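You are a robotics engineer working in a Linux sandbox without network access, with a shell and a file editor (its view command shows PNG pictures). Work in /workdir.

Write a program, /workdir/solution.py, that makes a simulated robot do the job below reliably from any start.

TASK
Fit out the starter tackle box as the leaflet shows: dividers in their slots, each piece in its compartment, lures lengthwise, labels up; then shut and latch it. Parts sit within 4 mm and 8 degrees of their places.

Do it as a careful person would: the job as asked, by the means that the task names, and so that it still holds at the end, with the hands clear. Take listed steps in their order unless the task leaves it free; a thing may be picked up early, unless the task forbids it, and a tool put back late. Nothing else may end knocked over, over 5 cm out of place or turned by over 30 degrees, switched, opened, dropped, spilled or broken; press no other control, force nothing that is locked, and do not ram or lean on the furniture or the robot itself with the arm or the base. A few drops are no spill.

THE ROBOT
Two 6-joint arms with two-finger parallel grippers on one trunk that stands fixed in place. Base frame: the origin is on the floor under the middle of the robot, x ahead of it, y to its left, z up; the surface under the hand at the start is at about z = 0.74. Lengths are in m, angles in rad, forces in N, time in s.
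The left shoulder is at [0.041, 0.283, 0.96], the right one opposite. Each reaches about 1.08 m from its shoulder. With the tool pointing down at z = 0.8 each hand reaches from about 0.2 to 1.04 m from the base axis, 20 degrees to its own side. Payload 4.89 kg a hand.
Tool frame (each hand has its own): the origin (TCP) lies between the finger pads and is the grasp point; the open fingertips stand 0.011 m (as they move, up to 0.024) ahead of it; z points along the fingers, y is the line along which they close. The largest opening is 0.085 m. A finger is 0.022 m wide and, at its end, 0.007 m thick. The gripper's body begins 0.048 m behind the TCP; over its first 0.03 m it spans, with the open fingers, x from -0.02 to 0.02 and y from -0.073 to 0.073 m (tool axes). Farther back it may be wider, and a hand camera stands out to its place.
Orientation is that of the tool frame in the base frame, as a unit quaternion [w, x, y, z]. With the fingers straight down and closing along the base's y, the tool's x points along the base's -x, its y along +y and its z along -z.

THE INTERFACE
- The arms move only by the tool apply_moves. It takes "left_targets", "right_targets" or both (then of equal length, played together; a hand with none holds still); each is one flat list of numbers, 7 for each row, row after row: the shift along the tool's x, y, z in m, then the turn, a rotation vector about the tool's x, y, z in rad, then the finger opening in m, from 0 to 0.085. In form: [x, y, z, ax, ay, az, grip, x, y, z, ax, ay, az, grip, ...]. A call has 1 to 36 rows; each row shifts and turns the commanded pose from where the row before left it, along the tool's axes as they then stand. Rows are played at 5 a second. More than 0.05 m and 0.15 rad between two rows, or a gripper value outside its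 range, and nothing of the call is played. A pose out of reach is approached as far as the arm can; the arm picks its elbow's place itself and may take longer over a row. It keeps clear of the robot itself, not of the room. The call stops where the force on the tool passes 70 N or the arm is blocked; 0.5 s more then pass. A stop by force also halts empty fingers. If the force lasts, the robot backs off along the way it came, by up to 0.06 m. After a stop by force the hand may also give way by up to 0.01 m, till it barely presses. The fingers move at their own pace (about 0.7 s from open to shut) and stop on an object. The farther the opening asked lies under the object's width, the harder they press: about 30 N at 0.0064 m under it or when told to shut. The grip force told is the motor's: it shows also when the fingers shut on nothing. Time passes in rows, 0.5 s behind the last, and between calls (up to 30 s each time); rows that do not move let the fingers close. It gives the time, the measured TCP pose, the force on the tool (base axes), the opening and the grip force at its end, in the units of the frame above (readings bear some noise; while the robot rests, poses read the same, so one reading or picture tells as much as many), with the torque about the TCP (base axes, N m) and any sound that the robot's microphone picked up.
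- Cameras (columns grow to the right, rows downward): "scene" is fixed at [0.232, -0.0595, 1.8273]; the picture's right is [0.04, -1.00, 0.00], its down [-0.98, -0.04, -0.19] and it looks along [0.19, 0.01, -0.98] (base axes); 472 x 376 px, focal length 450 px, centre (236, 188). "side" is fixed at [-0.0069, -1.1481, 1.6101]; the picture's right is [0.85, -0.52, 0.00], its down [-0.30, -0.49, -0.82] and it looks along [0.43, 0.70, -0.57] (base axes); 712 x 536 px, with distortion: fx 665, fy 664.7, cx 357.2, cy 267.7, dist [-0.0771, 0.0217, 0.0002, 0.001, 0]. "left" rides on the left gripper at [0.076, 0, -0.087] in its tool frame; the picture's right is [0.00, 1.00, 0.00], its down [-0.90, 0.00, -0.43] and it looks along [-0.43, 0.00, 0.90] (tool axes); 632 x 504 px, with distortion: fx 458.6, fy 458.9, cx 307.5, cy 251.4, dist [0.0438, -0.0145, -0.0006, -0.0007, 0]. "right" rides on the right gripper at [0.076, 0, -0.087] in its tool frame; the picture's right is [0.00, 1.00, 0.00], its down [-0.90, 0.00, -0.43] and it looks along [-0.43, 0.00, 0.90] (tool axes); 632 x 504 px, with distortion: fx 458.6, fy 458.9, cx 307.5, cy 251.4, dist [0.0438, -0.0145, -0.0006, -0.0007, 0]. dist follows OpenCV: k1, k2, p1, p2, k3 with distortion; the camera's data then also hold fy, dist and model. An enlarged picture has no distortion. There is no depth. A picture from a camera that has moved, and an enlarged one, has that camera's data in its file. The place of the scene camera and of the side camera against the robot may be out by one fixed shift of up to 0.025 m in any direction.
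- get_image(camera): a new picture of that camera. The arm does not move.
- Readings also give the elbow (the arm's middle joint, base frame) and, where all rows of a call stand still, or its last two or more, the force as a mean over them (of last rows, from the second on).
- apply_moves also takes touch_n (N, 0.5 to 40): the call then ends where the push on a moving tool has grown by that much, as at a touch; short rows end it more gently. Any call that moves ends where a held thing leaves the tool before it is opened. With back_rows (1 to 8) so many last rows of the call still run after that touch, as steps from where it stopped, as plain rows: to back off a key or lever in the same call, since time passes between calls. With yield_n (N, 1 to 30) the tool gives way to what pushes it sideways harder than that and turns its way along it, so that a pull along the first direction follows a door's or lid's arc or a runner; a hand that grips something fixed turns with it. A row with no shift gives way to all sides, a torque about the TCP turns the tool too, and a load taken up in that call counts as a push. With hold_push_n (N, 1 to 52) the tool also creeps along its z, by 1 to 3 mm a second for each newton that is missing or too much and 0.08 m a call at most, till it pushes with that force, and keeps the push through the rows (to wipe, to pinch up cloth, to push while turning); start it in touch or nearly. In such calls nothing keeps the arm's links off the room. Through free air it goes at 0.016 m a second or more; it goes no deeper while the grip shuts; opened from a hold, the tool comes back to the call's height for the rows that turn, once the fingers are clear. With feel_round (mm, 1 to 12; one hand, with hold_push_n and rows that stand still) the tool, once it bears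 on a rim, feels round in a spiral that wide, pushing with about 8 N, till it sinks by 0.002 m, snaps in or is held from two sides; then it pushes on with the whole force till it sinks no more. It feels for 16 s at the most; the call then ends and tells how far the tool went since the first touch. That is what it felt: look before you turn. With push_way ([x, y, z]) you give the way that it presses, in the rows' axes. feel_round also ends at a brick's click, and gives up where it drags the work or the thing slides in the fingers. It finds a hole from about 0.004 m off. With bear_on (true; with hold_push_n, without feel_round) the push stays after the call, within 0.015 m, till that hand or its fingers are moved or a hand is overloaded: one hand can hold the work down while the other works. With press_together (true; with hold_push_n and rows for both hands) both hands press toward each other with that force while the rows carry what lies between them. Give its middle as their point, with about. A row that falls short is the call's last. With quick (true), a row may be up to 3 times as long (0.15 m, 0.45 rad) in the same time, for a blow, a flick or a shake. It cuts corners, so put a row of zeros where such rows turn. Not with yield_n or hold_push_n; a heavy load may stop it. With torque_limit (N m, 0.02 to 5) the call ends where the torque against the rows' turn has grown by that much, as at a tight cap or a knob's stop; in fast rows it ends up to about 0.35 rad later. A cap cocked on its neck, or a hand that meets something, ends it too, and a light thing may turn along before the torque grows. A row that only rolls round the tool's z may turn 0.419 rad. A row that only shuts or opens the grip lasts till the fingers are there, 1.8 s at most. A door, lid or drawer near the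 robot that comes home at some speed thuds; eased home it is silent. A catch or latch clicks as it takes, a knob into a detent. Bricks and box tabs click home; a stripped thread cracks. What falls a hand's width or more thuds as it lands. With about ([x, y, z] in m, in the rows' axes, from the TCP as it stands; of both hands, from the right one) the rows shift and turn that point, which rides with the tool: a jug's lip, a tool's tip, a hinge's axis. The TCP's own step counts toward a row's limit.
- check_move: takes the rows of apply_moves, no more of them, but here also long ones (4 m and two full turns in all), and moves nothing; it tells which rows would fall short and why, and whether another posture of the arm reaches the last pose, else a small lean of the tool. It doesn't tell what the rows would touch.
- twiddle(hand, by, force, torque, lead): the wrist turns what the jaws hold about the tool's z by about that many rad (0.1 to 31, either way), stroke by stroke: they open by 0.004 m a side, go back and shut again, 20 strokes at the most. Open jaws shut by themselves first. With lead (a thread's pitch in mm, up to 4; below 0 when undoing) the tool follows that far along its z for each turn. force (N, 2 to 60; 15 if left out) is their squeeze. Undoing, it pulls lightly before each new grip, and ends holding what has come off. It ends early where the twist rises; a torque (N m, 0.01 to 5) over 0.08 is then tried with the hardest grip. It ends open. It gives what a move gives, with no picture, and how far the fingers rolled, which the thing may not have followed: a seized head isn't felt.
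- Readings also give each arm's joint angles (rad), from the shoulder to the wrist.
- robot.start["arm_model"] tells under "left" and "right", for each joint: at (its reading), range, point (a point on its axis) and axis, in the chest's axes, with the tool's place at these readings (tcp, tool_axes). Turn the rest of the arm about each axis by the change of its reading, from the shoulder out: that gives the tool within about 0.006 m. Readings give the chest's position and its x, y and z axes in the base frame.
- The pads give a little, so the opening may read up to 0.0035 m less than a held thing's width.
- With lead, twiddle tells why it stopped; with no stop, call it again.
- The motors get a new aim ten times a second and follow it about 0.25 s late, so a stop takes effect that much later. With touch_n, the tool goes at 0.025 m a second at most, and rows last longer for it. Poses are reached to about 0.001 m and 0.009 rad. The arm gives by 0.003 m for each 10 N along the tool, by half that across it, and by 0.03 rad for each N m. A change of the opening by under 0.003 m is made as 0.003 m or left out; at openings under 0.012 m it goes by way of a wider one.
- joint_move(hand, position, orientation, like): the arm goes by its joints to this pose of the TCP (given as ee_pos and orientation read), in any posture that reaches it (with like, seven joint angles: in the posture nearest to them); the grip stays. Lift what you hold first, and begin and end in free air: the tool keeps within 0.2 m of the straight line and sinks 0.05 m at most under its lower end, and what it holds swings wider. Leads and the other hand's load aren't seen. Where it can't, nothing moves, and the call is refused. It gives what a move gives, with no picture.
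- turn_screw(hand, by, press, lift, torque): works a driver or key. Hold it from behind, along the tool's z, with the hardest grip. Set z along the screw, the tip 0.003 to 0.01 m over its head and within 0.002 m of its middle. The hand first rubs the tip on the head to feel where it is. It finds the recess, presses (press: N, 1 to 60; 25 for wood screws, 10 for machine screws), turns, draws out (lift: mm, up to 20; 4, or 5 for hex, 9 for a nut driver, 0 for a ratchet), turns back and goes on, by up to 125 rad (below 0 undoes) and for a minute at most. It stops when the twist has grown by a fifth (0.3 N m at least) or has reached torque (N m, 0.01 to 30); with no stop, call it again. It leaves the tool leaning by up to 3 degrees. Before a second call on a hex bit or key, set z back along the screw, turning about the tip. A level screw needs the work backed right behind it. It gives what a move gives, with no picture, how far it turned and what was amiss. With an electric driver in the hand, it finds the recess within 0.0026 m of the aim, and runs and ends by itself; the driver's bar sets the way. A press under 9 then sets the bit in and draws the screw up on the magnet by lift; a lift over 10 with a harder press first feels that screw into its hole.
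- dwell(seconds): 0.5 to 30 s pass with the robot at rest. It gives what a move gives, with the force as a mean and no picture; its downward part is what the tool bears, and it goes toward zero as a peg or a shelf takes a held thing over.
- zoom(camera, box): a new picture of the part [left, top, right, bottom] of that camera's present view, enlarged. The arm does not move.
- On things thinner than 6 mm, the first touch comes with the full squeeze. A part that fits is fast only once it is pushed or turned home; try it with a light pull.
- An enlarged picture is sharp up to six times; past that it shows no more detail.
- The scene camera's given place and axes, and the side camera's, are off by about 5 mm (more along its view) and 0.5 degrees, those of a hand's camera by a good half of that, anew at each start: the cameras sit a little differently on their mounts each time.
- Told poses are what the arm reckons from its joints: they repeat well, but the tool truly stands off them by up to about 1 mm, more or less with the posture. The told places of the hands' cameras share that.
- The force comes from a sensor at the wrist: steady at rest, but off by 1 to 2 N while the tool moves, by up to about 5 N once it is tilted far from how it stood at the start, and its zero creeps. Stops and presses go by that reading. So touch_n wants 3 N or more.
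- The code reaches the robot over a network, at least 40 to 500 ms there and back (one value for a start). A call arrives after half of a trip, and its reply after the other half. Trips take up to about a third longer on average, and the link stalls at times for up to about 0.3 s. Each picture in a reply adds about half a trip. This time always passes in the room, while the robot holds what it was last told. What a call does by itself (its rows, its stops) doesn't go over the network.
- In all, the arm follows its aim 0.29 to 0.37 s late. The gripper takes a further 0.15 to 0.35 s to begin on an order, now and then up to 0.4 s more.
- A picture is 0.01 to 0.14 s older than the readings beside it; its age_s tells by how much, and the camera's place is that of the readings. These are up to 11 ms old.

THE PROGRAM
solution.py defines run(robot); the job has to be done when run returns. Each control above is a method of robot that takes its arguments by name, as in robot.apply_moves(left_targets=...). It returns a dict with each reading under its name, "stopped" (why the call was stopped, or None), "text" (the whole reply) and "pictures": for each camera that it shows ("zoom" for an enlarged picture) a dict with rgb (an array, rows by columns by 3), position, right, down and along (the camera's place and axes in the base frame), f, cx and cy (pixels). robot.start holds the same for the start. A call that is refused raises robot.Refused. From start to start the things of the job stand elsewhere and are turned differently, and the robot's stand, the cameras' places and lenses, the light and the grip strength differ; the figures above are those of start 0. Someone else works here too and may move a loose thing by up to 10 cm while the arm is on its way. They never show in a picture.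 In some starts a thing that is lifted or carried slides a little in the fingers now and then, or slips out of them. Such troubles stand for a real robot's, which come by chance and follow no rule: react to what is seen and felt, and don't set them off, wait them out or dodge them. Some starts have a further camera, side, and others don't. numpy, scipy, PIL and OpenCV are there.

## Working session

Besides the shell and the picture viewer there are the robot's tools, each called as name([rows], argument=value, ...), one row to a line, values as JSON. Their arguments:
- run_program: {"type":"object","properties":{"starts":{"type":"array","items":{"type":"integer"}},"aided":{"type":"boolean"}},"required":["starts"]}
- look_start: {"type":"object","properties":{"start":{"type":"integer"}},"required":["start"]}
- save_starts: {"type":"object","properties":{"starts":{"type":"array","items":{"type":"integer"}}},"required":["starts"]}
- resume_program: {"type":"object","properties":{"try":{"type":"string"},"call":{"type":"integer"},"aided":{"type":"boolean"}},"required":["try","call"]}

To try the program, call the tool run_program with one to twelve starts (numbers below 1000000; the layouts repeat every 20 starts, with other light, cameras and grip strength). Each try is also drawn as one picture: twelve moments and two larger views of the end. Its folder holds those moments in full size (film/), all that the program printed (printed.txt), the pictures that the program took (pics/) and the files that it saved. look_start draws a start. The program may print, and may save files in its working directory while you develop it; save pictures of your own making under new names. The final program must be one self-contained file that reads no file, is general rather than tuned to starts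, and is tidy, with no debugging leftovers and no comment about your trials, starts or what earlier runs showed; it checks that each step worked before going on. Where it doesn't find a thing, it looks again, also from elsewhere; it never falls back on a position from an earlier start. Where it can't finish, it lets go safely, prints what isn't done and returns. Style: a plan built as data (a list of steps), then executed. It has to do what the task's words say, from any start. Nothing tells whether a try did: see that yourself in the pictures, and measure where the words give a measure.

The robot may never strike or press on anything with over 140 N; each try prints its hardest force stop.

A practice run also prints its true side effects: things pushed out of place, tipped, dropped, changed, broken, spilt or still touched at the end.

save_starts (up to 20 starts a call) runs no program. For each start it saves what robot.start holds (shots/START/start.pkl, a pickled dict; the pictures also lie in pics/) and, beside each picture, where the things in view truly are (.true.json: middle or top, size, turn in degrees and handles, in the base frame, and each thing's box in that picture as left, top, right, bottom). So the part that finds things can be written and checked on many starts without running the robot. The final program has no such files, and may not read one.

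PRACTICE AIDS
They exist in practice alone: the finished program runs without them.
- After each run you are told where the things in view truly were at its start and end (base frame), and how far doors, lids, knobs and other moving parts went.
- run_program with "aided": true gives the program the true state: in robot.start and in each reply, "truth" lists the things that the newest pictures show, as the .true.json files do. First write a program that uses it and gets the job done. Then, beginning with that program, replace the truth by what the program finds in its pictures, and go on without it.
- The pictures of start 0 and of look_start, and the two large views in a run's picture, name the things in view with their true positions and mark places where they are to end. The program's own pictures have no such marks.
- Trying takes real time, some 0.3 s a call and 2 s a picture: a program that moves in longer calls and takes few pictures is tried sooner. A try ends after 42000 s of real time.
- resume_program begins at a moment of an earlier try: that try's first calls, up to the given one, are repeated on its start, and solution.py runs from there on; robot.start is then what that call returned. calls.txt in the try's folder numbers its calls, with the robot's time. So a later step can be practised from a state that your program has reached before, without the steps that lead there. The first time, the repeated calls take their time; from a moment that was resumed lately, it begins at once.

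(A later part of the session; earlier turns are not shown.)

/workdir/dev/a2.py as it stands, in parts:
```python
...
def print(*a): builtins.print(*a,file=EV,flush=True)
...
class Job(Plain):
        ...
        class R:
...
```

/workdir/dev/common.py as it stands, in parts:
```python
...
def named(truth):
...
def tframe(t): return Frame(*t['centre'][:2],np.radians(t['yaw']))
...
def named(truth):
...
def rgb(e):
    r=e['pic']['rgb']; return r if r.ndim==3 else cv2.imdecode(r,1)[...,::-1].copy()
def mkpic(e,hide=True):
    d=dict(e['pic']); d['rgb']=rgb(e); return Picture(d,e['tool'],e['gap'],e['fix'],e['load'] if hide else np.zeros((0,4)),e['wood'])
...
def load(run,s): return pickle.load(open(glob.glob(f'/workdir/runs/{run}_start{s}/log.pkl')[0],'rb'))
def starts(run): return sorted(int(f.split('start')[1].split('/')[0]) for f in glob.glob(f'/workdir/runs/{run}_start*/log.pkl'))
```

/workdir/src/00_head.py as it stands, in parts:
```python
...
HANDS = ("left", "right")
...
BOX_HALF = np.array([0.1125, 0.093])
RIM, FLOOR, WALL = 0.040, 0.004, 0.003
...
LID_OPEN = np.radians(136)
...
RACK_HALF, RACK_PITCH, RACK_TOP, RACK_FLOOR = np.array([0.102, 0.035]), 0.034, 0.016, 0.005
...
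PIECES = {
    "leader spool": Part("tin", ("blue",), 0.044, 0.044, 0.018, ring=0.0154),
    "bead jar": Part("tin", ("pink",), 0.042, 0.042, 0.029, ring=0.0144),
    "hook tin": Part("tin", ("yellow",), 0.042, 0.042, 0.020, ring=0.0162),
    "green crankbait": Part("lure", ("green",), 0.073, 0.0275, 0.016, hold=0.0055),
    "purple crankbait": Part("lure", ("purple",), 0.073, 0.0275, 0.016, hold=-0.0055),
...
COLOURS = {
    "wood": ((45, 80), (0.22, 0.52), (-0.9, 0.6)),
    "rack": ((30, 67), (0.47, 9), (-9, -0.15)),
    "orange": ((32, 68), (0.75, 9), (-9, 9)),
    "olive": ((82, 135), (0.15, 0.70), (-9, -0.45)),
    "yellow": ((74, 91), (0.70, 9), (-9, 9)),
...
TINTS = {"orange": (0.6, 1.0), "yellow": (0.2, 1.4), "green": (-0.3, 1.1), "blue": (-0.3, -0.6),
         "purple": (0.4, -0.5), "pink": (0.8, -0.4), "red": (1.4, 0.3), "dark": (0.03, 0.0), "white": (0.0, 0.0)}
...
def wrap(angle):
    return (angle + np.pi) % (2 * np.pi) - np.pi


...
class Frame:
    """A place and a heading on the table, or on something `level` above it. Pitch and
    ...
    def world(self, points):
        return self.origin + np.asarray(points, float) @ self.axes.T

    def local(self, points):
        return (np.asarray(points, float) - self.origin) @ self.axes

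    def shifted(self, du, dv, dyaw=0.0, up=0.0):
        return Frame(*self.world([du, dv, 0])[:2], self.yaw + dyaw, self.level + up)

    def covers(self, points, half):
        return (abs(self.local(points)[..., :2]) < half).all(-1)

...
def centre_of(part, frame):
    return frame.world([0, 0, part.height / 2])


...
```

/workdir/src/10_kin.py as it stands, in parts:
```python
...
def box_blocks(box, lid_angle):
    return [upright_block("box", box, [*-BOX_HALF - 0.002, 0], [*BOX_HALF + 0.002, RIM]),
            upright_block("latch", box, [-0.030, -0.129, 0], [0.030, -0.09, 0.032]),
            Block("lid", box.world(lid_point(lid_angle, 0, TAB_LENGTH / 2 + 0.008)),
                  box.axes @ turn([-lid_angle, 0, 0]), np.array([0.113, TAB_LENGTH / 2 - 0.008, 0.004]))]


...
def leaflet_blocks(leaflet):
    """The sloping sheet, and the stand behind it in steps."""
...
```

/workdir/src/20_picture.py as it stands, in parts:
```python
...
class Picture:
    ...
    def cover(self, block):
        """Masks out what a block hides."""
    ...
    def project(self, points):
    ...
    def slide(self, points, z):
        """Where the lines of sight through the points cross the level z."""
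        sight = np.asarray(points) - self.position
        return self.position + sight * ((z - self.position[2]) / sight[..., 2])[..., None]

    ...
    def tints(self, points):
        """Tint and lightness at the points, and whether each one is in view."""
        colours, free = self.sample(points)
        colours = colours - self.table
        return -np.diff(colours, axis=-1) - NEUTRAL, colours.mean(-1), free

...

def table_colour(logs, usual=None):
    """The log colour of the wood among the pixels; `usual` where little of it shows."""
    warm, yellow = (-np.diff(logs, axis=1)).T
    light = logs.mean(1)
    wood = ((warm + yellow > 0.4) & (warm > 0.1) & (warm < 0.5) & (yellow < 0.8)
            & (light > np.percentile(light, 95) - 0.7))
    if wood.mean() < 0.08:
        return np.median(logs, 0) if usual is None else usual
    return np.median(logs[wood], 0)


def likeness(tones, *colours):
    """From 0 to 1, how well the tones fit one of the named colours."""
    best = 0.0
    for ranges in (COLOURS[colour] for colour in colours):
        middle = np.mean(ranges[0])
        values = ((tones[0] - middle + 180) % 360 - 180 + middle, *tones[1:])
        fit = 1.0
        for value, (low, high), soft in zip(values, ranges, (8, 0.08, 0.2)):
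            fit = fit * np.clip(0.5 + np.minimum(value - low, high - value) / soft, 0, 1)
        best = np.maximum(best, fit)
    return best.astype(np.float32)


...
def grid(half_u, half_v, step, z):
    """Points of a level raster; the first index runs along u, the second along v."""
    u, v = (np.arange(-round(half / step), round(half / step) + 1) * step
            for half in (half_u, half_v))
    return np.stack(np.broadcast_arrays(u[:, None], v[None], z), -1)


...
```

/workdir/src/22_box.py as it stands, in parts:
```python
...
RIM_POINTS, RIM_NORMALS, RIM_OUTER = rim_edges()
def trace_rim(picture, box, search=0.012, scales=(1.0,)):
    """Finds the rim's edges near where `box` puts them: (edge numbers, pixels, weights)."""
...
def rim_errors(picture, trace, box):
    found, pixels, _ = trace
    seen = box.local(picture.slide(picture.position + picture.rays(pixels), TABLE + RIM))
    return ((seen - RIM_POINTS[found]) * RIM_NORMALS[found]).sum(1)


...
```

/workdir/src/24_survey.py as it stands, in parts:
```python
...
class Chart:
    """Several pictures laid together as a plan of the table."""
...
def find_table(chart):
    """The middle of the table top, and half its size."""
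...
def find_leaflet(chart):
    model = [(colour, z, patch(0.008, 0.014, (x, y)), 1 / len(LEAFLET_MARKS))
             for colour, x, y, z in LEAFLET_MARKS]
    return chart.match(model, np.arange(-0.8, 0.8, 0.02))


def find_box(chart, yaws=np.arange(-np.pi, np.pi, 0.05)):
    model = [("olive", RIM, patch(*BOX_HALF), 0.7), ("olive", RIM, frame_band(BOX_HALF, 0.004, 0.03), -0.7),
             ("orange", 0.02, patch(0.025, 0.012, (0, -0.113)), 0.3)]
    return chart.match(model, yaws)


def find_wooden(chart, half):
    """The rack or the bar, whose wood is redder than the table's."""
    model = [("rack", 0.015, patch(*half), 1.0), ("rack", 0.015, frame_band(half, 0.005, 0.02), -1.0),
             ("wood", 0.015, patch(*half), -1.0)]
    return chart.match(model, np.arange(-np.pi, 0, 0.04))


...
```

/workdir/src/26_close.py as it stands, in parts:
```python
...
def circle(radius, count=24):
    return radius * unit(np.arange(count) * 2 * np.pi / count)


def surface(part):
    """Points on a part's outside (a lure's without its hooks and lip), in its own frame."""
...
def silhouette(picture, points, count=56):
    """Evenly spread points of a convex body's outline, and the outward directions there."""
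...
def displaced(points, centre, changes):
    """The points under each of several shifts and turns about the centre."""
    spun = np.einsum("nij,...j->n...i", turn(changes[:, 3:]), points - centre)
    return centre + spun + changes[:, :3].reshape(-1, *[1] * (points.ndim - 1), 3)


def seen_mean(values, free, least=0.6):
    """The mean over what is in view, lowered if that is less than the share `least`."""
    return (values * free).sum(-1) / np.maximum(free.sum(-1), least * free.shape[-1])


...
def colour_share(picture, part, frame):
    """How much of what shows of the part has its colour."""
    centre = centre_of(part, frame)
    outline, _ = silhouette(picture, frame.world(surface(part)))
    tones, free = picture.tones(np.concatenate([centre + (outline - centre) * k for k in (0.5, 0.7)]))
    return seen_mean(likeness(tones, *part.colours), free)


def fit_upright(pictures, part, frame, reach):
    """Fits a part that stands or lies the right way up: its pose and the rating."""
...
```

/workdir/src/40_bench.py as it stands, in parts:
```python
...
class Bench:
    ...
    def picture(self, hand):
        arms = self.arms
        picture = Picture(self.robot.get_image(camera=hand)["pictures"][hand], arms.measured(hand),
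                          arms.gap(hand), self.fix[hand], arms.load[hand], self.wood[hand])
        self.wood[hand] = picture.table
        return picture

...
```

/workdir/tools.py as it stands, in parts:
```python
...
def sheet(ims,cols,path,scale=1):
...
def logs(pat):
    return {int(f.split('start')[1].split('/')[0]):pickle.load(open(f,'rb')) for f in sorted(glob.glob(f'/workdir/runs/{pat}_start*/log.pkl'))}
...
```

```bash
cd /workdir; cat dev/t_survey.py; cat tools.py | head -60; ls runs | tail -30
```

```text
exec(open('/workdir/dev/common.py').read())
out=pickle.load(open('/workdir/dev/rooms.pkl','rb'))
for s in starts('020'):
    L=load('020',s); E=[e for e in L if e['name']=='survey_pictures'][:8]; P=[mkpic(e) for e in E]; T=named(E[0]['truth'])
    t=time.time(); chart=Chart(P,step=.004)
    table,half=find_table(chart)
    leaf,ls=find_leaflet(chart); box,bs=find_box(chart); B=tframe(T['box'])
    for p in P:
        for b in leaflet_blocks(leaf)+box_blocks(box,LID_OPEN)[1:]: p.cover(b._replace(half=b.half+.006))
    chart=Chart(P); chart.wanted=(abs(table.local(chart.points)[...,:2])<half-.01).all(-1)
    rack,rs=find_rack(chart); R=np.mean([T[f'divider {k}']['centre'][:2] for k in range(1,7)],0)
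    print(s,'leaf %.2f'%ls,'box %.0f %.2f'%(np.linalg.norm(box.xy-B.xy)*1e3,bs),'rack %.0f %.0f %.2f'%(np.linalg.norm(rack.xy-R)*1e3,np.degrees(rack.yaw)-T['divider 1']['yaw'],rs),end=' | ')
    for n,part in list(PARTS.items())[:9]:
        f,sc=find_part(chart,part); e=np.linalg.norm(f.xy-T[n]['centre'][:2])*1e3
        u,v,_=B.local(tframe(T[n]).origin); x=''
        if part.kind=='lure' and sc>.3:
            g,r=fit_upright([p for p in P if p.sample(f.origin[None])[1][0]],part,f,.012); x='(%.0f)'%np.degrees(wrap(g.yaw-tframe(T[n]).yaw))
        print('%s%.0f:%.1f%s'%('L' if abs(u)<.13 and 0<v<.26 else '',e,sc,x),end=' ')
        if sc>.3: chart.rule_out(f,[part.length/2+.01,part.width/2+.01])
    print('%.1fs'%(time.time()-t))
    out[s%20]=(table.xy[0]-half[0],(*leaf.xy,leaf.yaw))
pickle.dump(out,open('/workdir/dev/rooms.pkl','wb'))
import pickle, json, numpy as np, cv2
from PIL import Image
def start(i): return pickle.load(open(f'/workdir/shots/{i}/start.pkl','rb'))
def truth(i,c='scene'): return json.load(open(f'/workdir/shots/{i}/pics/000_{c}.true.json'))['things']
def sheet(ims,cols,path,scale=1):
    h=max(i.shape[0] for i in ims); w=max(i.shape[1] for i in ims)
    rows=(len(ims)+cols-1)//cols
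    S=np.zeros((rows*h,cols*w,3),np.uint8)
    for k,i in enumerate(ims):
        if i.ndim==2: i=np.dstack([i]*3)
        S[k//cols*h:k//cols*h+i.shape[0],k%cols*w:k%cols*w+i.shape[1]]=i
    if scale!=1: S=cv2.resize(S,None,fx=scale,fy=scale,interpolation=cv2.INTER_CUBIC if scale>1 else cv2.INTER_AREA)
    Image.fromarray(S).save(path)
def loadlog(run):
    import glob
    return pickle.load(open(glob.glob(f'/workdir/runs/{run}*/log.pkl')[0],'rb'))
def pics(run): return [(n,list(r['pictures'].values())[0],r) for n,r in loadlog(run) if r['pictures']]
def Rz(a): return np.array([[np.cos(a),-np.sin(a),0],[np.sin(a),np.cos(a),0],[0,0,1]])
def ray(p,uv):
    if 'dist' in p and p['dist'] is not None:
        K=np.array([[p['f'],0,p['cx']],[0,p.get('fy',p['f']),p['cy']],[0,0,1]])
        x,y=cv2.undistortPoints(np.array([[uv]],float),K,np.array(p['dist']))[0,0]
    else: x,y=(uv[0]-p['cx'])/p['f'],(uv[1]-p['cy'])/p['f']
    d=p['along']+x*p['right']+y*p['down']; return d/np.linalg.norm(d)
def onz(p,uv,z):
    d=ray(p,uv); return p['position']+d*(z-p['position'][2])/d[2]
def tri(*obs):
    A=np.zeros((3,3));b=np.zeros(3)
    for p,uv in obs:
        d=ray(p,uv); M=np.eye(3)-np.outer(d,d); A+=M; b+=M@p['position']
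    return np.linalg.solve(A,b)
def proj(p,P):
    d=np.asarray(P,float)-p['position']; z=d@p['along']; x=d@p['right']/z; y=d@p['down']/z
    if p.get('dist') is not None:
        k1,k2,p1,p2,k3=p['dist']; r=np.minimum(x*x+y*y,1.5); g=1+k1*r+k2*r*r
        x,y=x*g+2*p1*x*y+p2*(r+2*x*x),y*g+p1*(r+2*y*y)+2*p2*x*y
    return np.stack([p['cx']+p['f']*x,p['cy']+p.get('fy',p['f'])*y],-1)
def ortho(p,z,x0=1.3,x1=.1,y0=.8,y1=-.9,res=.004):
    X,Y=np.meshgrid(np.arange(x0,x1,-res),np.arange(y0,y1,-res),indexing='ij')
    uv=proj(p,np.dstack([X,Y,X*0+z])).astype(np.float32)
    return cv2.remap(p['rgb'],uv[...,0],uv[...,1],cv2.INTER_LINEAR)
import glob
def logs(pat):
    return {int(f.split('start')[1].split('/')[0]):pickle.load(open(f,'rb')) for f in sorted(glob.glob(f'/workdir/runs/{pat}_start*/log.pkl'))}
def src(*names):
    fs=sorted(glob.glob('/workdir/src/*.py'))
    return ''.join(open(f).read() for f in fs if not names or any(f.split('/')[-1].startswith(n) for n in names))
013_start1
014_start1
015_start61
016_start0
017_start0
018_start0
019_start0
020_start100
020_start102
020_start103
020_start104
020_start105
020_start106
020_start107
020_start108
020_start109
020_start110
020_start111
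020_start112
021_start0
022_start101
022_start113
022_start114
022_start115
022_start116
022_start117
022_start118
022_start119
022_start123
022_start132
```

```bash
cd /workdir; cat > dev/t_rack.py <<'EOF'
exec(open('/workdir/dev/common.py').read())
ims=[]
for run in ('020','022'):
  for s in starts(run):
    L=load(run,s); E=[e for e in L if e['name'] in('survey_pictures','views_of_table')][:10 if run=='022' else 8]; T=named(E[0]['truth'])
    for e in E: T={**named(e['truth']),**T}
    B=tframe(T['box']); R=np.mean([T[f'divider {k}']['centre'][:2] for k in range(1,7)],0); u,v,_=B.local([*R,0.74])
    RF=Frame(*R,np.radians(T['divider 1']['yaw'])+np.pi/2)
    under=B.shifted(0,0.17).covers(RF.world(grid(*RACK_HALF,0.017,0)),(0.12,0.08)).mean()
    if under==0: continue
    P=[mkpic(e) for e in E]; chart=Chart(P,step=.004); table,half=find_table(chart); leaf,ls=find_leaflet(chart); box,bs=find_box(chart)
    out=[]
    for masked in (0,1):
        P=[mkpic(e) for e in E]
        for p in P:
            for b in leaflet_blocks(leaf)+box_blocks(box,LID_OPEN)[1:2+masked]: p.cover(b._replace(half=b.half+.006))
        chart=Chart(P,table.xy,half+.03); chart.wanted=table.covers(chart.points,half-.01)
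        rack,rs=find_wooden(chart,RACK_HALF); out.append('err %s yaw %.0f sc %.2f'%(RF.local(rack.origin)[:2]*1e3,np.degrees(wrap(2*(rack.yaw-RF.yaw))/2),rs))
    print(s,'u %.0f v %.0f rel yaw %.0f under %.2f'%(u*1e3,v*1e3,np.degrees(wrap(RF.yaw-B.yaw)),under),out)
    p=max(P,key=lambda p:-np.linalg.norm(p.project(RF.origin)-p.middle)); x,y=p.project(RF.origin).astype(int); im=np.pad(p.data['rgb'],((150,150),(150,150),(0,0)))
    ims.append(im[y+30:y+270,x+30:x+270])
tools.sheet(ims,4,'v/a.png',1.5)
EOF
python3 dev/t_rack.py
```

```text
106 u 151 v 245 rel yaw -21 under 0.09 ['err [ 1.07 -0.93] yaw -89 sc 0.57', 'err [ 1.07 -0.93] yaw 89 sc 0.72']
107 u -15 v 306 rel yaw 53 under 0.18 ['err [-1.62  3.12] yaw -88 sc 0.40', 'err [-4.61  3.33] yaw 90 sc 0.62']
101 u -44 v 258 rel yaw 28 under 0.34 ['err [-1.82 -1.02] yaw 89 sc 0.33', 'err [-1.82 -1.02] yaw 89 sc 0.43']
114 u 13 v 295 rel yaw 28 under 0.14 ['err [-4.82  1.98] yaw -90 sc 0.57', 'err [-4.04  4.88] yaw -90 sc 0.70']
115 u -79 v 235 rel yaw 1 under 0.42 ['err [-3.27 -1.83] yaw -89 sc 0.48', 'err [-3.27 -1.83] yaw 89 sc 0.55']
116 u 178 v 208 rel yaw -33 under 0.11 ['err [-2.25  7.08] yaw 90 sc 0.58', 'err [-2.15 10.08] yaw -88 sc 0.67']
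119 u -103 v 233 rel yaw 25 under 0.31 ['err [-0.57  8.56] yaw 90 sc 0.48', 'err [-0.78  5.57] yaw 90 sc 0.55']
```

```bash
cd /workdir; sed -i "s/\['yaw'\])+np.pi\/2)/['yaw']))/" dev/t_rack.py; python3 dev/t_rack.py
```

```text
105 u 14 v 303 rel yaw -91 under 0.23 ['err [-4.88 -1.81] yaw 1 sc 0.55', 'err [-4.88 -1.81] yaw 1 sc 0.75']
106 u 151 v 245 rel yaw -111 under 0.17 ['err [0.93 1.07] yaw 1 sc 0.57', 'err [0.93 1.07] yaw -1 sc 0.72']
107 u -15 v 306 rel yaw -37 under 0.11 ['err [-3.12 -1.62] yaw 2 sc 0.40', 'err [-3.33 -4.61] yaw -0 sc 0.62']
101 u -44 v 258 rel yaw -62 under 0.46 ['err [ 1.02 -1.82] yaw -1 sc 0.33', 'err [ 1.02 -1.82] yaw -1 sc 0.43']
114 u 13 v 295 rel yaw -62 under 0.28 ['err [-1.98 -4.82] yaw 0 sc 0.57', 'err [-4.88 -4.04] yaw 0 sc 0.70']
115 u -79 v 235 rel yaw -89 under 0.54 ['err [ 1.83 -3.27] yaw 1 sc 0.48', 'err [ 1.83 -3.27] yaw -1 sc 0.55']
116 u 178 v 208 rel yaw -123 under 0.08 ['err [-7.08 -2.25] yaw -0 sc 0.58', 'err [-10.08  -2.15] yaw 2 sc 0.67']
119 u -103 v 233 rel yaw -65 under 0.52 ['err [-8.56 -0.57] yaw -0 sc 0.48', 'err [-5.57 -0.78] yaw -0 sc 0.55']
```

View /workdir/v/a.png

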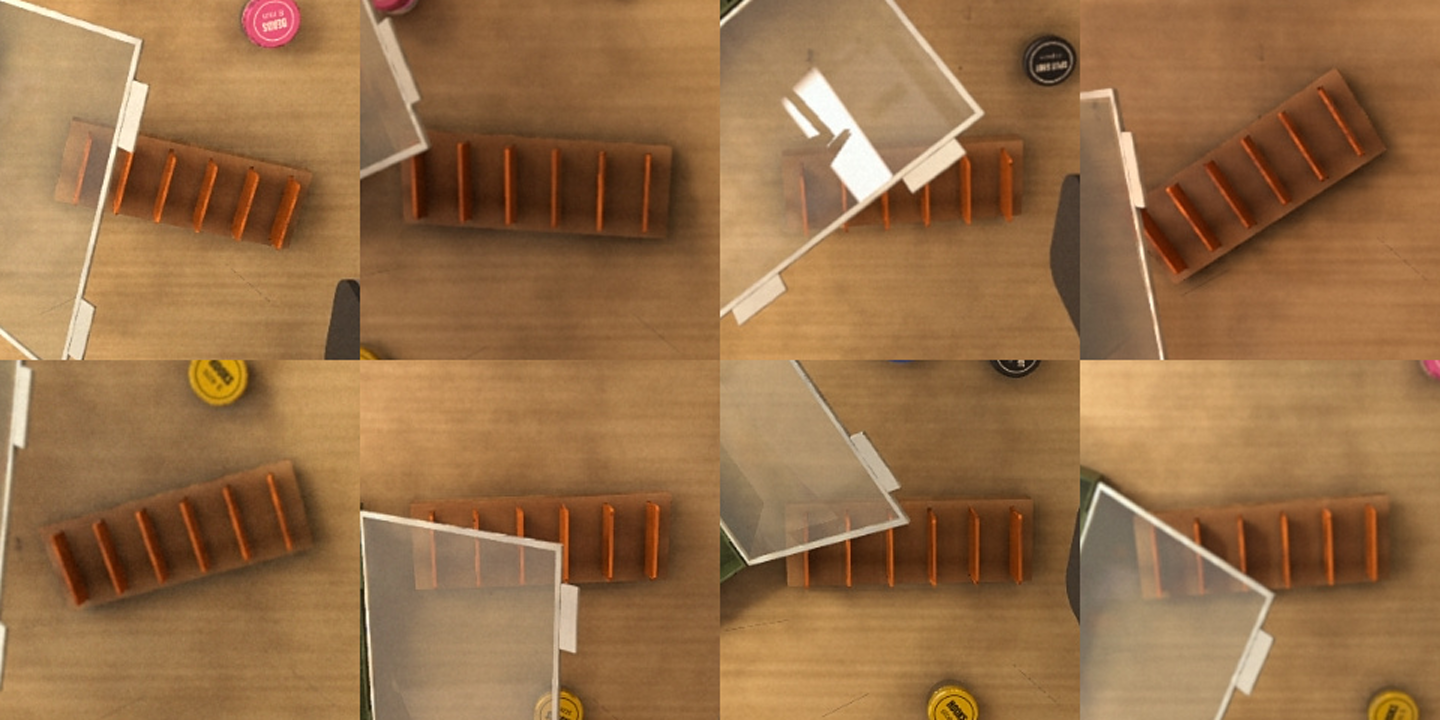

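```bash
cd /workdir; cat > dev/x.py <<'EOF'
exec(open('/workdir/dev/common.py').read())
for s in (113,115,117,118,132):
    L=load('022',s)
    for hand in HANDS:
        E=[e for e in L if e['hand']==hand]; W=np.array([e['wood'] for e in E]); t=np.c_[-np.diff(W,axis=1),W.mean(1)]
        S=t[[e['name']=='views_of_table' for e in E]][:5]
        print(s,hand,len(E),'survey',np.median(S,0),S.std(0),'all pct5/50/95',*np.percentile(t,[5,50,95],axis=0))
L=load('022',113); E=[e for e in L if e['part']=='popper' and e['name']=='examine'][:2]
L=load('022',115); E+=[e for e in L if e['part']=='popper' and e['name']=='examine'][:2]
L=load('022',118); E+=[e for e in L if e['part']=='popper' and e['name']=='examine'][:2]
for e in E: print(e['hand'],-np.diff(e['wood']),e['wood'].mean())
tools.sheet([rgb(e) for e in E],3,'v/a.png',0.8)
EOF
python3 dev/x.py; grep -h "seen" runs/022_start*/events.txt | cut -c1-80 | head -20
```

```text
113 left 236 survey [0.28 0.47 4.71] [0.02 0.01 0.06] all pct5/50/95 [0.2  0.33 4.57] [0.23 0.41 4.7 ] [0.32 0.5  4.81]
113 right 130 survey [0.32 0.5  4.94] [0.01 0.02 0.06] all pct5/50/95 [0.27 0.35 4.29] [0.32 0.5  4.82] [0.37 0.52 5.01]
115 left 231 survey [0.32 0.47 4.81] [0.02 0.02 0.07] all pct5/50/95 [0.18 0.25 4.58] [0.28 0.44 4.87] [0.34 0.5  5.07]
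115 right 131 survey [0.19 0.41 4.81] [0.01 0.01 0.05] all pct5/50/95 [0.18 0.37 4.4 ] [0.2  0.41 4.7 ] [0.24 0.45 4.94]
117 left 49 survey [0.34 0.51 5.03] [0.   0.01 0.06] all pct5/50/95 [0.3  0.41 4.91] [0.34 0.5  5.03] [0.37 0.54 5.12]
117 right 50 survey [0.26 0.41 5.12] [0.03 0.01 0.07] all pct5/50/95 [0.24 0.41 4.62] [0.29 0.44 4.97] [0.34 0.49 5.15]
118 left 62 survey [0.26 0.46 4.9 ] [0.   0.01 0.05] all pct5/50/95 [0.2  0.36 4.76] [0.27 0.45 4.94] [0.29 0.47 5.16]
118 right 49 survey [0.25 0.44 5.13] [0.01 0.02 0.12] all pct5/50/95 [0.24 0.4  4.78] [0.25 0.42 4.92] [0.3  0.47 5.13]
132 left 68 survey [0.31 0.49 4.85] [0.01 0.01 0.05] all pct5/50/95 [0.2  0.3  4.69] [0.26 0.42 4.93] [0.34 0.51 5.27]
132 right 16 survey [0.26 0.47 4.94] [0.04 0.06 0.12] all pct5/50/95 [0.23 0.38 4.44] [0.28 0.48 4.67] [0.31 0.53 4.98]
right [0.28 0.41] 4.5544086
right [0.27 0.34] 4.40431
right [0.21 0.39] 4.606528
right [0.21 0.39] 4.606528
right [0.25 0.41] 4.717816
right [0.25 0.41] 4.884854
  seen 15 rack [598. 241.] bar [916. 568.]
  seen 15 rack None bar [916. 568.]
  seen 15 rack None bar [916. 568.]
  seen 15 rack [644. 231.] bar None
  seen 15 rack [644. 231.] bar None
stow popper: the popper is nowhere to be seen
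stow popper: the popper is nowhere to be seen
stow popper: the popper is nowhere to be seen
stow popper: the popper is nowhere to be seen
stow popper: the popper is nowhere to be seen
stow popper: the popper is nowhere to be seen
stow popper: the popper is nowhere to be seen
stow popper: the popper is nowhere to be seen
stow popper: the popper is nowhere to be seen
  seen 15 rack [628. 255.] bar None
  seen 15 rack None bar None
  seen 15 rack None bar None
  seen 15 rack [651. 185.] bar [1068.  476.]
  seen 15 rack [654. 188.] bar [1068.  476.]
stow popper: the popper is nowhere to be seen
```

View /workdir/v/a.png

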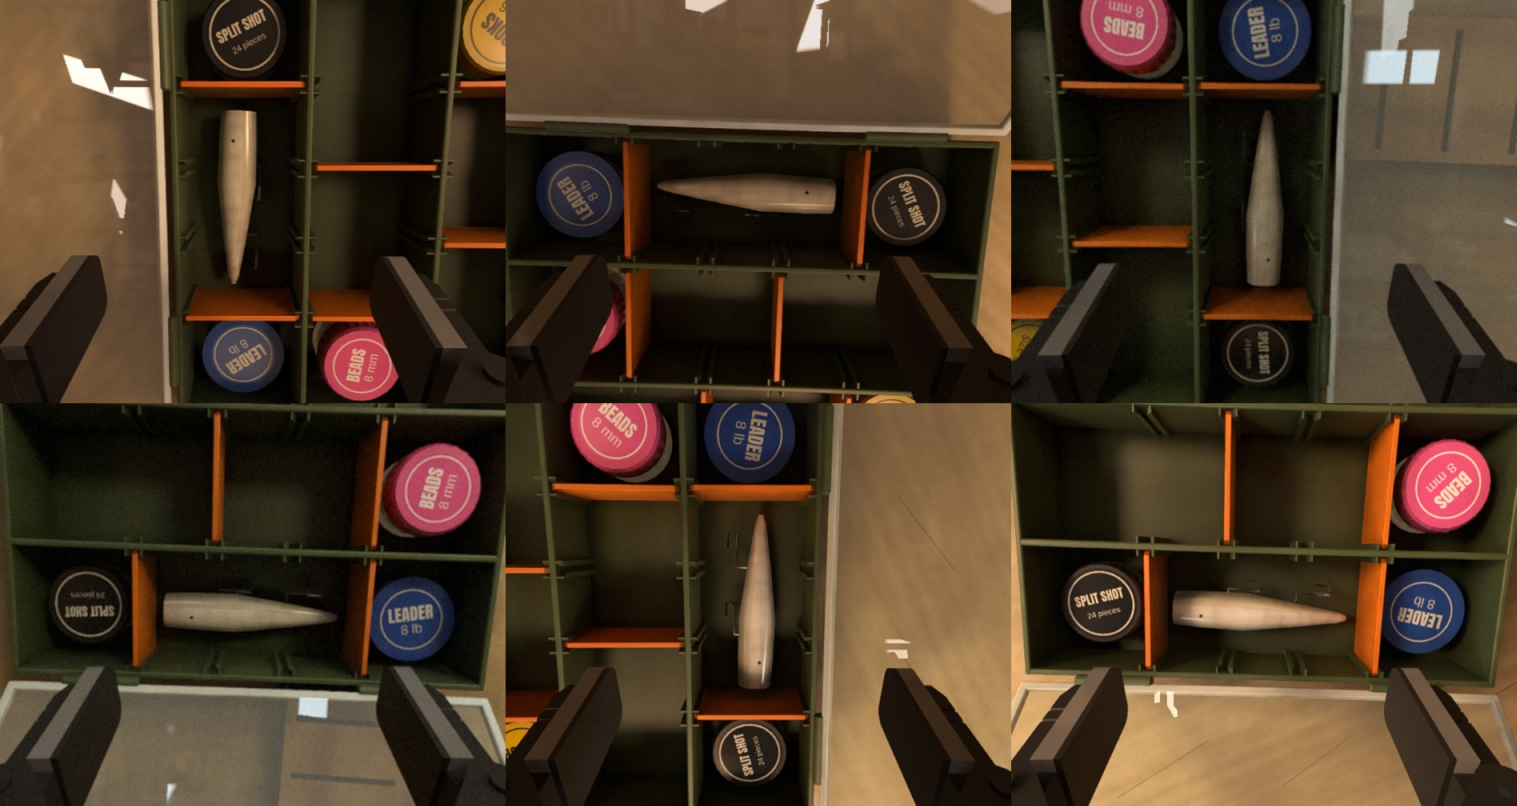

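```bash
cd /workdir; python3 - <<'EOF'
import re
p='src/20_picture.py'; s=open(p).read()
old=s[s.index('def table_colour'):s.index('def likeness')]
new='''def table_colour(logs, usual=None):
    """The log colour of the wood among the pixels; `usual` is how it looked before."""
    tint, light = -np.diff(logs, axis=1), logs.mean(1)
    warm, yellow = tint.T
    if usual is None:
        wood = (warm + yellow > 0.4) & (warm > 0.1) & (warm < 0.5) & (yellow < 0.8)
    else:
        wood = np.linalg.norm(tint + np.diff(usual), axis=1) < 0.09
    wood &= light > np.percentile(light, 95) - 0.7
    if wood.mean() < 0.08:
        return np.median(logs, 0) if usual is None else usual
    return np.median(logs[wood], 0)


'''
open(p,'w').write(s.replace(old,new))
EOF
cat >> dev/common.py <<'EOF'
def relog(run,s):
    L=load(run,s)
    for hand in HANDS:
        E=[e for e in L if e['hand']==hand]; S=[e for e in E if e['name'] in('views_of_table','survey_pictures')][:5 if run!='020' else 4]
        w=np.median([mkpic({**e,'wood':None}).table for e in S],0)
        for e in E: e['wood']=w
    return L
EOF
cat > dev/t_inbox.py <<'EOF'
exec(open('/workdir/dev/common.py').read())
import collections
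def cases():
    out=[]
    for s in (113,115,117,118):
        L=relog('022',s); n=collections.Counter()
        for a,b in zip(L,L[1:]):
            if a['name']==b['name']=='examine' and a['part']==b['part'] and a['part'] in PIECES and PIECES[a['part']].kind!='tin':
                T=named(b['truth']); T0=named(a['truth'])
                if a['part'] not in T or a['part'] not in T0: continue
                t=T[a['part']]
                if np.linalg.norm(np.array(t['centre'])-T0[a['part']]['centre'])>1e-4 or not Frame(*a['box']).covers(np.array(t['centre']),BOX_HALF): continue
                n[a['part']]+=1
                if n[a['part']]<=3: out.append((s,a['part'],[a,b],t))
    return out
C=cases(); pickle.dump(C,open('/workdir/v/inbox.pkl','wb'))
ims=[]
for s,name,E,t in C:
    p=mkpic(E[0]); c=np.array(t['centre']); x,y=p.project(c).astype(int); im=np.pad(p.data['rgb'],((150,150),(150,150),(0,0)))
    tint,light,_=p.tints(c+grid(.004,.004,.002,0).reshape(-1,3)); 
    print(s,name,np.median(tint,0),'%.2f'%np.median(light),t['tilt'],end=' | ')
    if name in('sinker','bobber'): ims.append(im[y+70:y+230,x+70:x+230])
tools.sheet(ims,6,'v/a.png',1.5)
EOF
python3 dev/t_inbox.py
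```

```text
113 popper [0.1 0.2] 0.35 0 | 113 popper [0.1  0.13] -0.29 0 | 113 popper [0.09 0.14] -0.27 0 | 113 green crankbait [-0.32  1.27] -0.66 0 | 113 green crankbait [-0.44  1.21] -1.01 0 | 113 purple crankbait [ 0.4  -0.43] -0.42 0 | 113 bobber [1.31 0.17] -0.34 0 | 113 sinker [ 0.03 -0.02] -0.43 0 | 113 sinker [ 0.02 -0.03] -0.65 28 | 113 sinker [0.06 0.04] -1.02 0 | 115 popper [0.09 0.14] -0.13 0 | 115 popper [0.06 0.14] 0.08 0 | 115 popper [0.07 0.14] -0.01 0 | 115 green crankbait [-0.23  1.21] -0.47 0 | 115 purple crankbait [ 0.35 -0.38] -0.19 0 | 115 bobber [1.38 0.28] -0.81 0 | 115 sinker [0.02 0.03] -0.62 0 | 117 popper [0.1  0.11] 0.11 0 | 117 green crankbait [-0.19  1.2 ] -0.58 0 | 117 purple crankbait [ 0.51 -0.64] -0.60 0 | 117 bobber [1.15 0.12] -0.45 0 | 117 sinker [0.06 0.02] -0.44 0 | 117 popper [0.1  0.12] 0.09 0 | 117 green crankbait [-0.17  1.2 ] -0.50 0 | 117 purple crankbait [ 0.53 -0.67] -0.61 0 | 117 bobber [1.11 0.12] -0.36 0 | 117 sinker [0.05 0.  ] -0.54 0 | 118 popper [0.11 0.18] 0.28 0 | 118 popper [0.12 0.17] 0.22 0 | 118 popper [0.11 0.15] 0.30 0 | 
```

View /workdir/v/a.png

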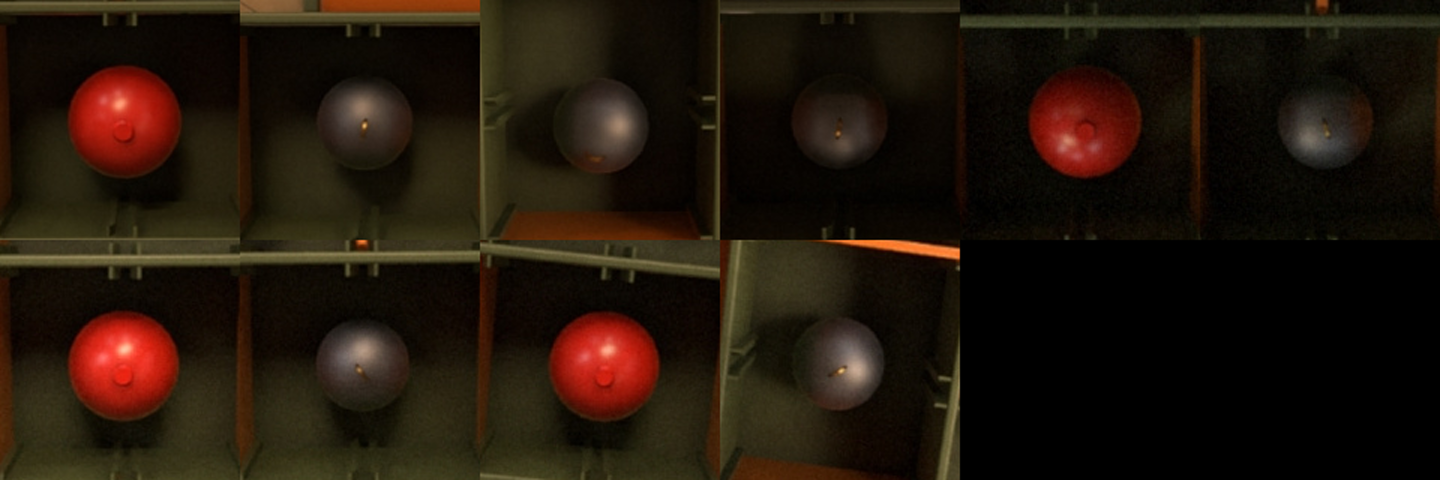

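```bash
cd /workdir; cat > dev/x.py <<'EOF'
exec(open('/workdir/dev/common.py').read())
import collections
C=pickle.load(open('/workdir/v/inbox.pkl','rb'))
TINTS['cream']=(.1,.15); COLOURS['cream']=((-999,999),(-1,.45),(-.9,9))
def mk(k,cap=0.4):
    def rate(picture, part, frame, changes, reach):
        outline, outward = silhouette(picture, frame.world(surface(part)))
        depth = min(reach, 0.4 * part.width)
        probes = outline + np.array([-depth, reach])[:, None, None] * outward
        tint, light, free = picture.tints(displaced(probes, centre_of(part, frame), changes))
        off = np.min([np.linalg.norm(tint - TINTS[colour], axis=-1) for colour in part.colours], axis=0)
        step = (off[:, 1] - off[:, 0]) / (off[:, 1] + off[:, 0] + 0.15)+k*(light[:,0]-light[:,1])
        return seen_mean(np.clip(step / cap, -1, 1), free.all(1))
    return rate
for k,cap in ((0,.4),(.4,.4),(.8,.4),(.8,.8),(2,1.5)):
    rate_outline=mk(k,cap); R=collections.defaultdict(list)
    for s,name,E,t in C:
        part=PIECES[name]
        if name=='popper': part=part._replace(colours=('cream',))
        P=[mkpic(e) for e in E]; F=tframe(t); F=Frame(*F.xy,F.yaw,FLOOR); B=Frame(*E[1]['box']); TB=tframe(named(E[1]['truth'])['box'])
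        f,r=fit_upright(P,part,F.shifted(.004,-.003,.03),.014)
        e=(f.xy-F.xy)@B.axes[:2,:2]*1e3
        R[name].append((*e,np.degrees(wrap(f.yaw-F.yaw))*(part.kind=='lure'),r,np.mean([colour_share(p,part,f) for p in P])))
    print('k',k,cap)
    for n,v in R.items(): v=np.array(v); print('  %-17s mean'%n,v[:,:3].mean(0),'sd',v[:,:3].std(0),'max %.1f'%np.hypot(*v[:,:2].T).max(),'min r,share',v[:,3:].min(0))
EOF
python3 dev/x.py
```

```text
k 0 0.4
  popper            mean [ 1.24 -0.27 -0.53] sd [1.09 0.34 0.84] max 2.9 min r,share [0.55 0.98]
  green crankbait   mean [-0.38 -0.99  0.53] sd [0.97 1.1  1.88] max 2.5 min r,share [0.5 0.8]
  purple crankbait  mean [-0.15 -0.82 -0.23] sd [1.76 0.51 1.29] max 3.1 min r,share [0.6  0.92]
  bobber            mean [-0.2  -0.43  0.  ] sd [0.11 0.46 0.  ] max 1.1 min r,share [0.44 0.98]
  sinker            mean [ 0.31 -0.62  0.  ] sd [1.41 1.15 0.  ] max 3.4 min r,share [0.35 0.75]
k 0.4 0.4
  popper            mean [ 0.96 -0.17 -0.62] sd [1.1  0.37 0.82] max 2.6 min r,share [0.92 0.99]
  green crankbait   mean [ 0.9  -1.24 -0.05] sd [1.56 0.65 1.36] max 3.2 min r,share [0.67 0.74]
  purple crankbait  mean [ 0.9  -0.87  0.3 ] sd [0.56 0.53 0.43] max 1.9 min r,share [0.91 0.9 ]
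  bobber            mean [-0.17 -0.33  0.  ] sd [0.31 0.63 0.  ] max 1.3 min r,share [0.57 0.98]
  sinker            mean [-0.4  -0.74  0.  ] sd [0.78 1.39 0.  ] max 2.4 min r,share [0.64 0.86]
k 0.8 0.4
  popper            mean [ 0.7  -0.18 -0.7 ] sd [1.1  0.35 0.73] max 2.5 min r,share [0.99 0.99]
  green crankbait   mean [ 0.18 -1.13 -0.09] sd [1.09 0.61 0.84] max 2.4 min r,share [0.83 0.69]
  purple crankbait  mean [ 1.02 -0.8   0.41] sd [0.56 0.69 0.28] max 2.1 min r,share [0.96 0.9 ]
  bobber            mean [-0.14 -0.28  0.  ] sd [0.45 0.78 0.  ] max 1.4 min r,share [0.65 0.98]
  sinker            mean [-0.51 -0.8   0.  ] sd [0.62 1.49 0.  ] max 2.3 min r,share [0.77 0.88]
k 0.8 0.8
  popper            mean [ 0.86 -0.14 -0.45] sd [1.1  0.42 0.69] max 2.6 min r,share [0.89 0.95]
  green crankbait   mean [-0.12 -1.48 -0.63] sd [0.5  0.48 0.97] max 2.2 min r,share [0.66 0.75]
  purple crankbait  mean [ 0.94 -0.98  0.31] sd [0.7  0.62 0.32] max 2.0 min r,share [0.87 0.9 ]
  bobber            mean [-0.15 -0.37  0.  ] sd [0.25 0.75 0.  ] max 1.4 min r,share [0.48 0.98]
  sinker            mean [-0.49 -0.75  0.  ] sd [0.68 1.29 0.  ] max 2.3 min r,share [0.56 0.87]
k 2 1.5
  popper            mean [ 1.15 -0.14 -0.31] sd [1.16 0.57 0.52] max 3.2 min r,share [0.93 0.91]
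  green crankbait   mean [-0.09 -1.45 -0.34] sd [0.41 0.57 0.9 ] max 2.2 min r,share [0.69 0.72]
  purple crankbait  mean [ 1.02 -1.    0.38] sd [0.75 0.74 0.27] max 2.2 min r,share [0.9 0.9]
  bobber            mean [ 0.73 -0.16  0.  ] sd [1.36 0.93 0.  ] max 3.0 min r,share [0.47 0.96]
  sinker            mean [-0.45 -0.75  0.  ] sd [0.77 1.34 0.  ] max 2.4 min r,share [0.58 0.87]
```

```bash
cd /workdir; cat > dev/x.py <<'EOF'
exec(open('/workdir/dev/common.py').read())
import collections
ims=[]
for s in (113,115,117,118):
    L=relog('022',s); n=collections.Counter(); res=collections.Counter()
    for e in L:
        if e['name'] in('examine','put') and 'box' in named(e['truth']):
            T=named(e['truth']); B=tframe(T['box']); p=mkpic(e); aim=p.slide(p.position+p.axes[:,2],.76)
            if not B.covers(aim,BOX_HALF): continue
            n[e['name'],e['part']]+=1
            if n[e['name'],e['part']]>4: continue
            box=Frame(*e['box'])
            for reach in (.005,.003):
                tr=trace_rim(p,box,reach)
                if len(tr[0])<20: break
                fit = least_squares(lambda q: rim_errors(p, tr, box.shifted(*q)) * tr[2] / 3e-4,np.zeros(3), loss="cauchy", x_scale=[1e-3, 1e-3, 1e-2]); box=box.shifted(*fit.x)
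            good = tr[0][abs(rim_errors(p, tr, box)) < 0.0006]; ac,al=(abs(RIM_NORMALS[good, :2]) > 0).sum(0)
            ok=ac>=5 and al>=16 and len(good)>.6*len(tr[0]); res[e['name'],ok]+=1
            if not ok:
                print(s,e['name'],e['part'],'found',len(tr[0]),'across',ac,'along',al,'err',B.local(box.origin)[:2]*1e3)
                im=p.data['rgb'].copy()
                for k,px in zip(tr[0],tr[1]): cv2.circle(im,tuple(px.astype(int)),2,(0,255,0) if k in good else (255,0,255),-1)
                ims.append(im)
    print(s,dict(res))
tools.sheet(ims[::max(1,len(ims)//6)][:6],3,'v/a.png',.8)
EOF
python3 dev/x.py | cut -c1-150 | tail -40
```

```text
113 put hook tin found 33 across 4 along 29 err [-0.52 -0.24]
113 put popper found 27 across 0 along 25 err [24.03 -0.57]
113 examine popper found 53 across 0 along 51 err [-17.15  -0.24]
113 examine popper found 50 across 0 along 49 err [-1.47  0.01]
113 examine popper found 50 across 0 along 50 err [-4.46  0.03]
113 examine sinker found 57 across 0 along 57 err [14.05  0.29]
113 {('put', True): 13, ('examine', True): 19, ('put', np.False_): 2, ('examine', np.False_): 4}
115 put divider 1 found 25 across 13 along 12 err [0.38 0.26]
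115 put divider 3 found 24 across 12 along 12 err [-0.18  0.18]
115 put divider 4 found 11 across 0 along 0 err [ 4.27 -3.54]
115 put divider 4 found 11 across 0 along 0 err [ 4.5  -2.02]
115 put divider 5 found 8 across 0 along 0 err [-0.85 -5.13]
115 put popper found 32 across 0 along 31 err [-0.58 -0.17]
115 examine popper found 47 across 0 along 47 err [-10.19  -0.32]
115 examine popper found 48 across 0 along 45 err [-4.84 -0.39]
115 examine popper found 46 across 0 along 45 err [-2.95 -0.32]
115 {('put', True): 16, ('put', np.False_): 6, ('examine', True): 20, ('examine', np.False_): 3}
117 put popper found 28 across 0 along 26 err [ 6.52 -0.98]
117 examine popper found 54 across 3 along 48 err [24.1  -0.35]
117 examine popper found 50 across 0 along 49 err [-0.57 -1.04]
117 {('put', True): 14, ('examine', True): 29, ('put', np.False_): 1, ('examine', np.False_): 2}
118 put divider 1 found 25 across 15 along 10 err [-0.03  0.08]
118 put divider 2 found 29 across 16 along 13 err [0.09 0.33]
118 put divider 3 found 26 across 15 along 11 err [-0.11  0.64]
118 put divider 5 found 13 across 3 along 4 err [-0.41 -0.7 ]
118 put divider 6 found 15 across 0 along 2 err [4.07 1.03]
118 put divider 6 found 13 across 0 along 1 err [4.07 0.87]
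118 put hook tin found 22 across 0 along 22 err [15.32 -0.28]
118 put popper found 30 across 0 along 30 err [-17.44   0.3 ]
118 examine popper found 51 across 0 along 51 err [3.27 0.05]
118 examine popper found 51 across 0 along 50 err [-0.79  0.09]
118 {('put', True): 10, ('put', np.False_): 8, ('examine', True): 10, ('examine', np.False_): 2}
```

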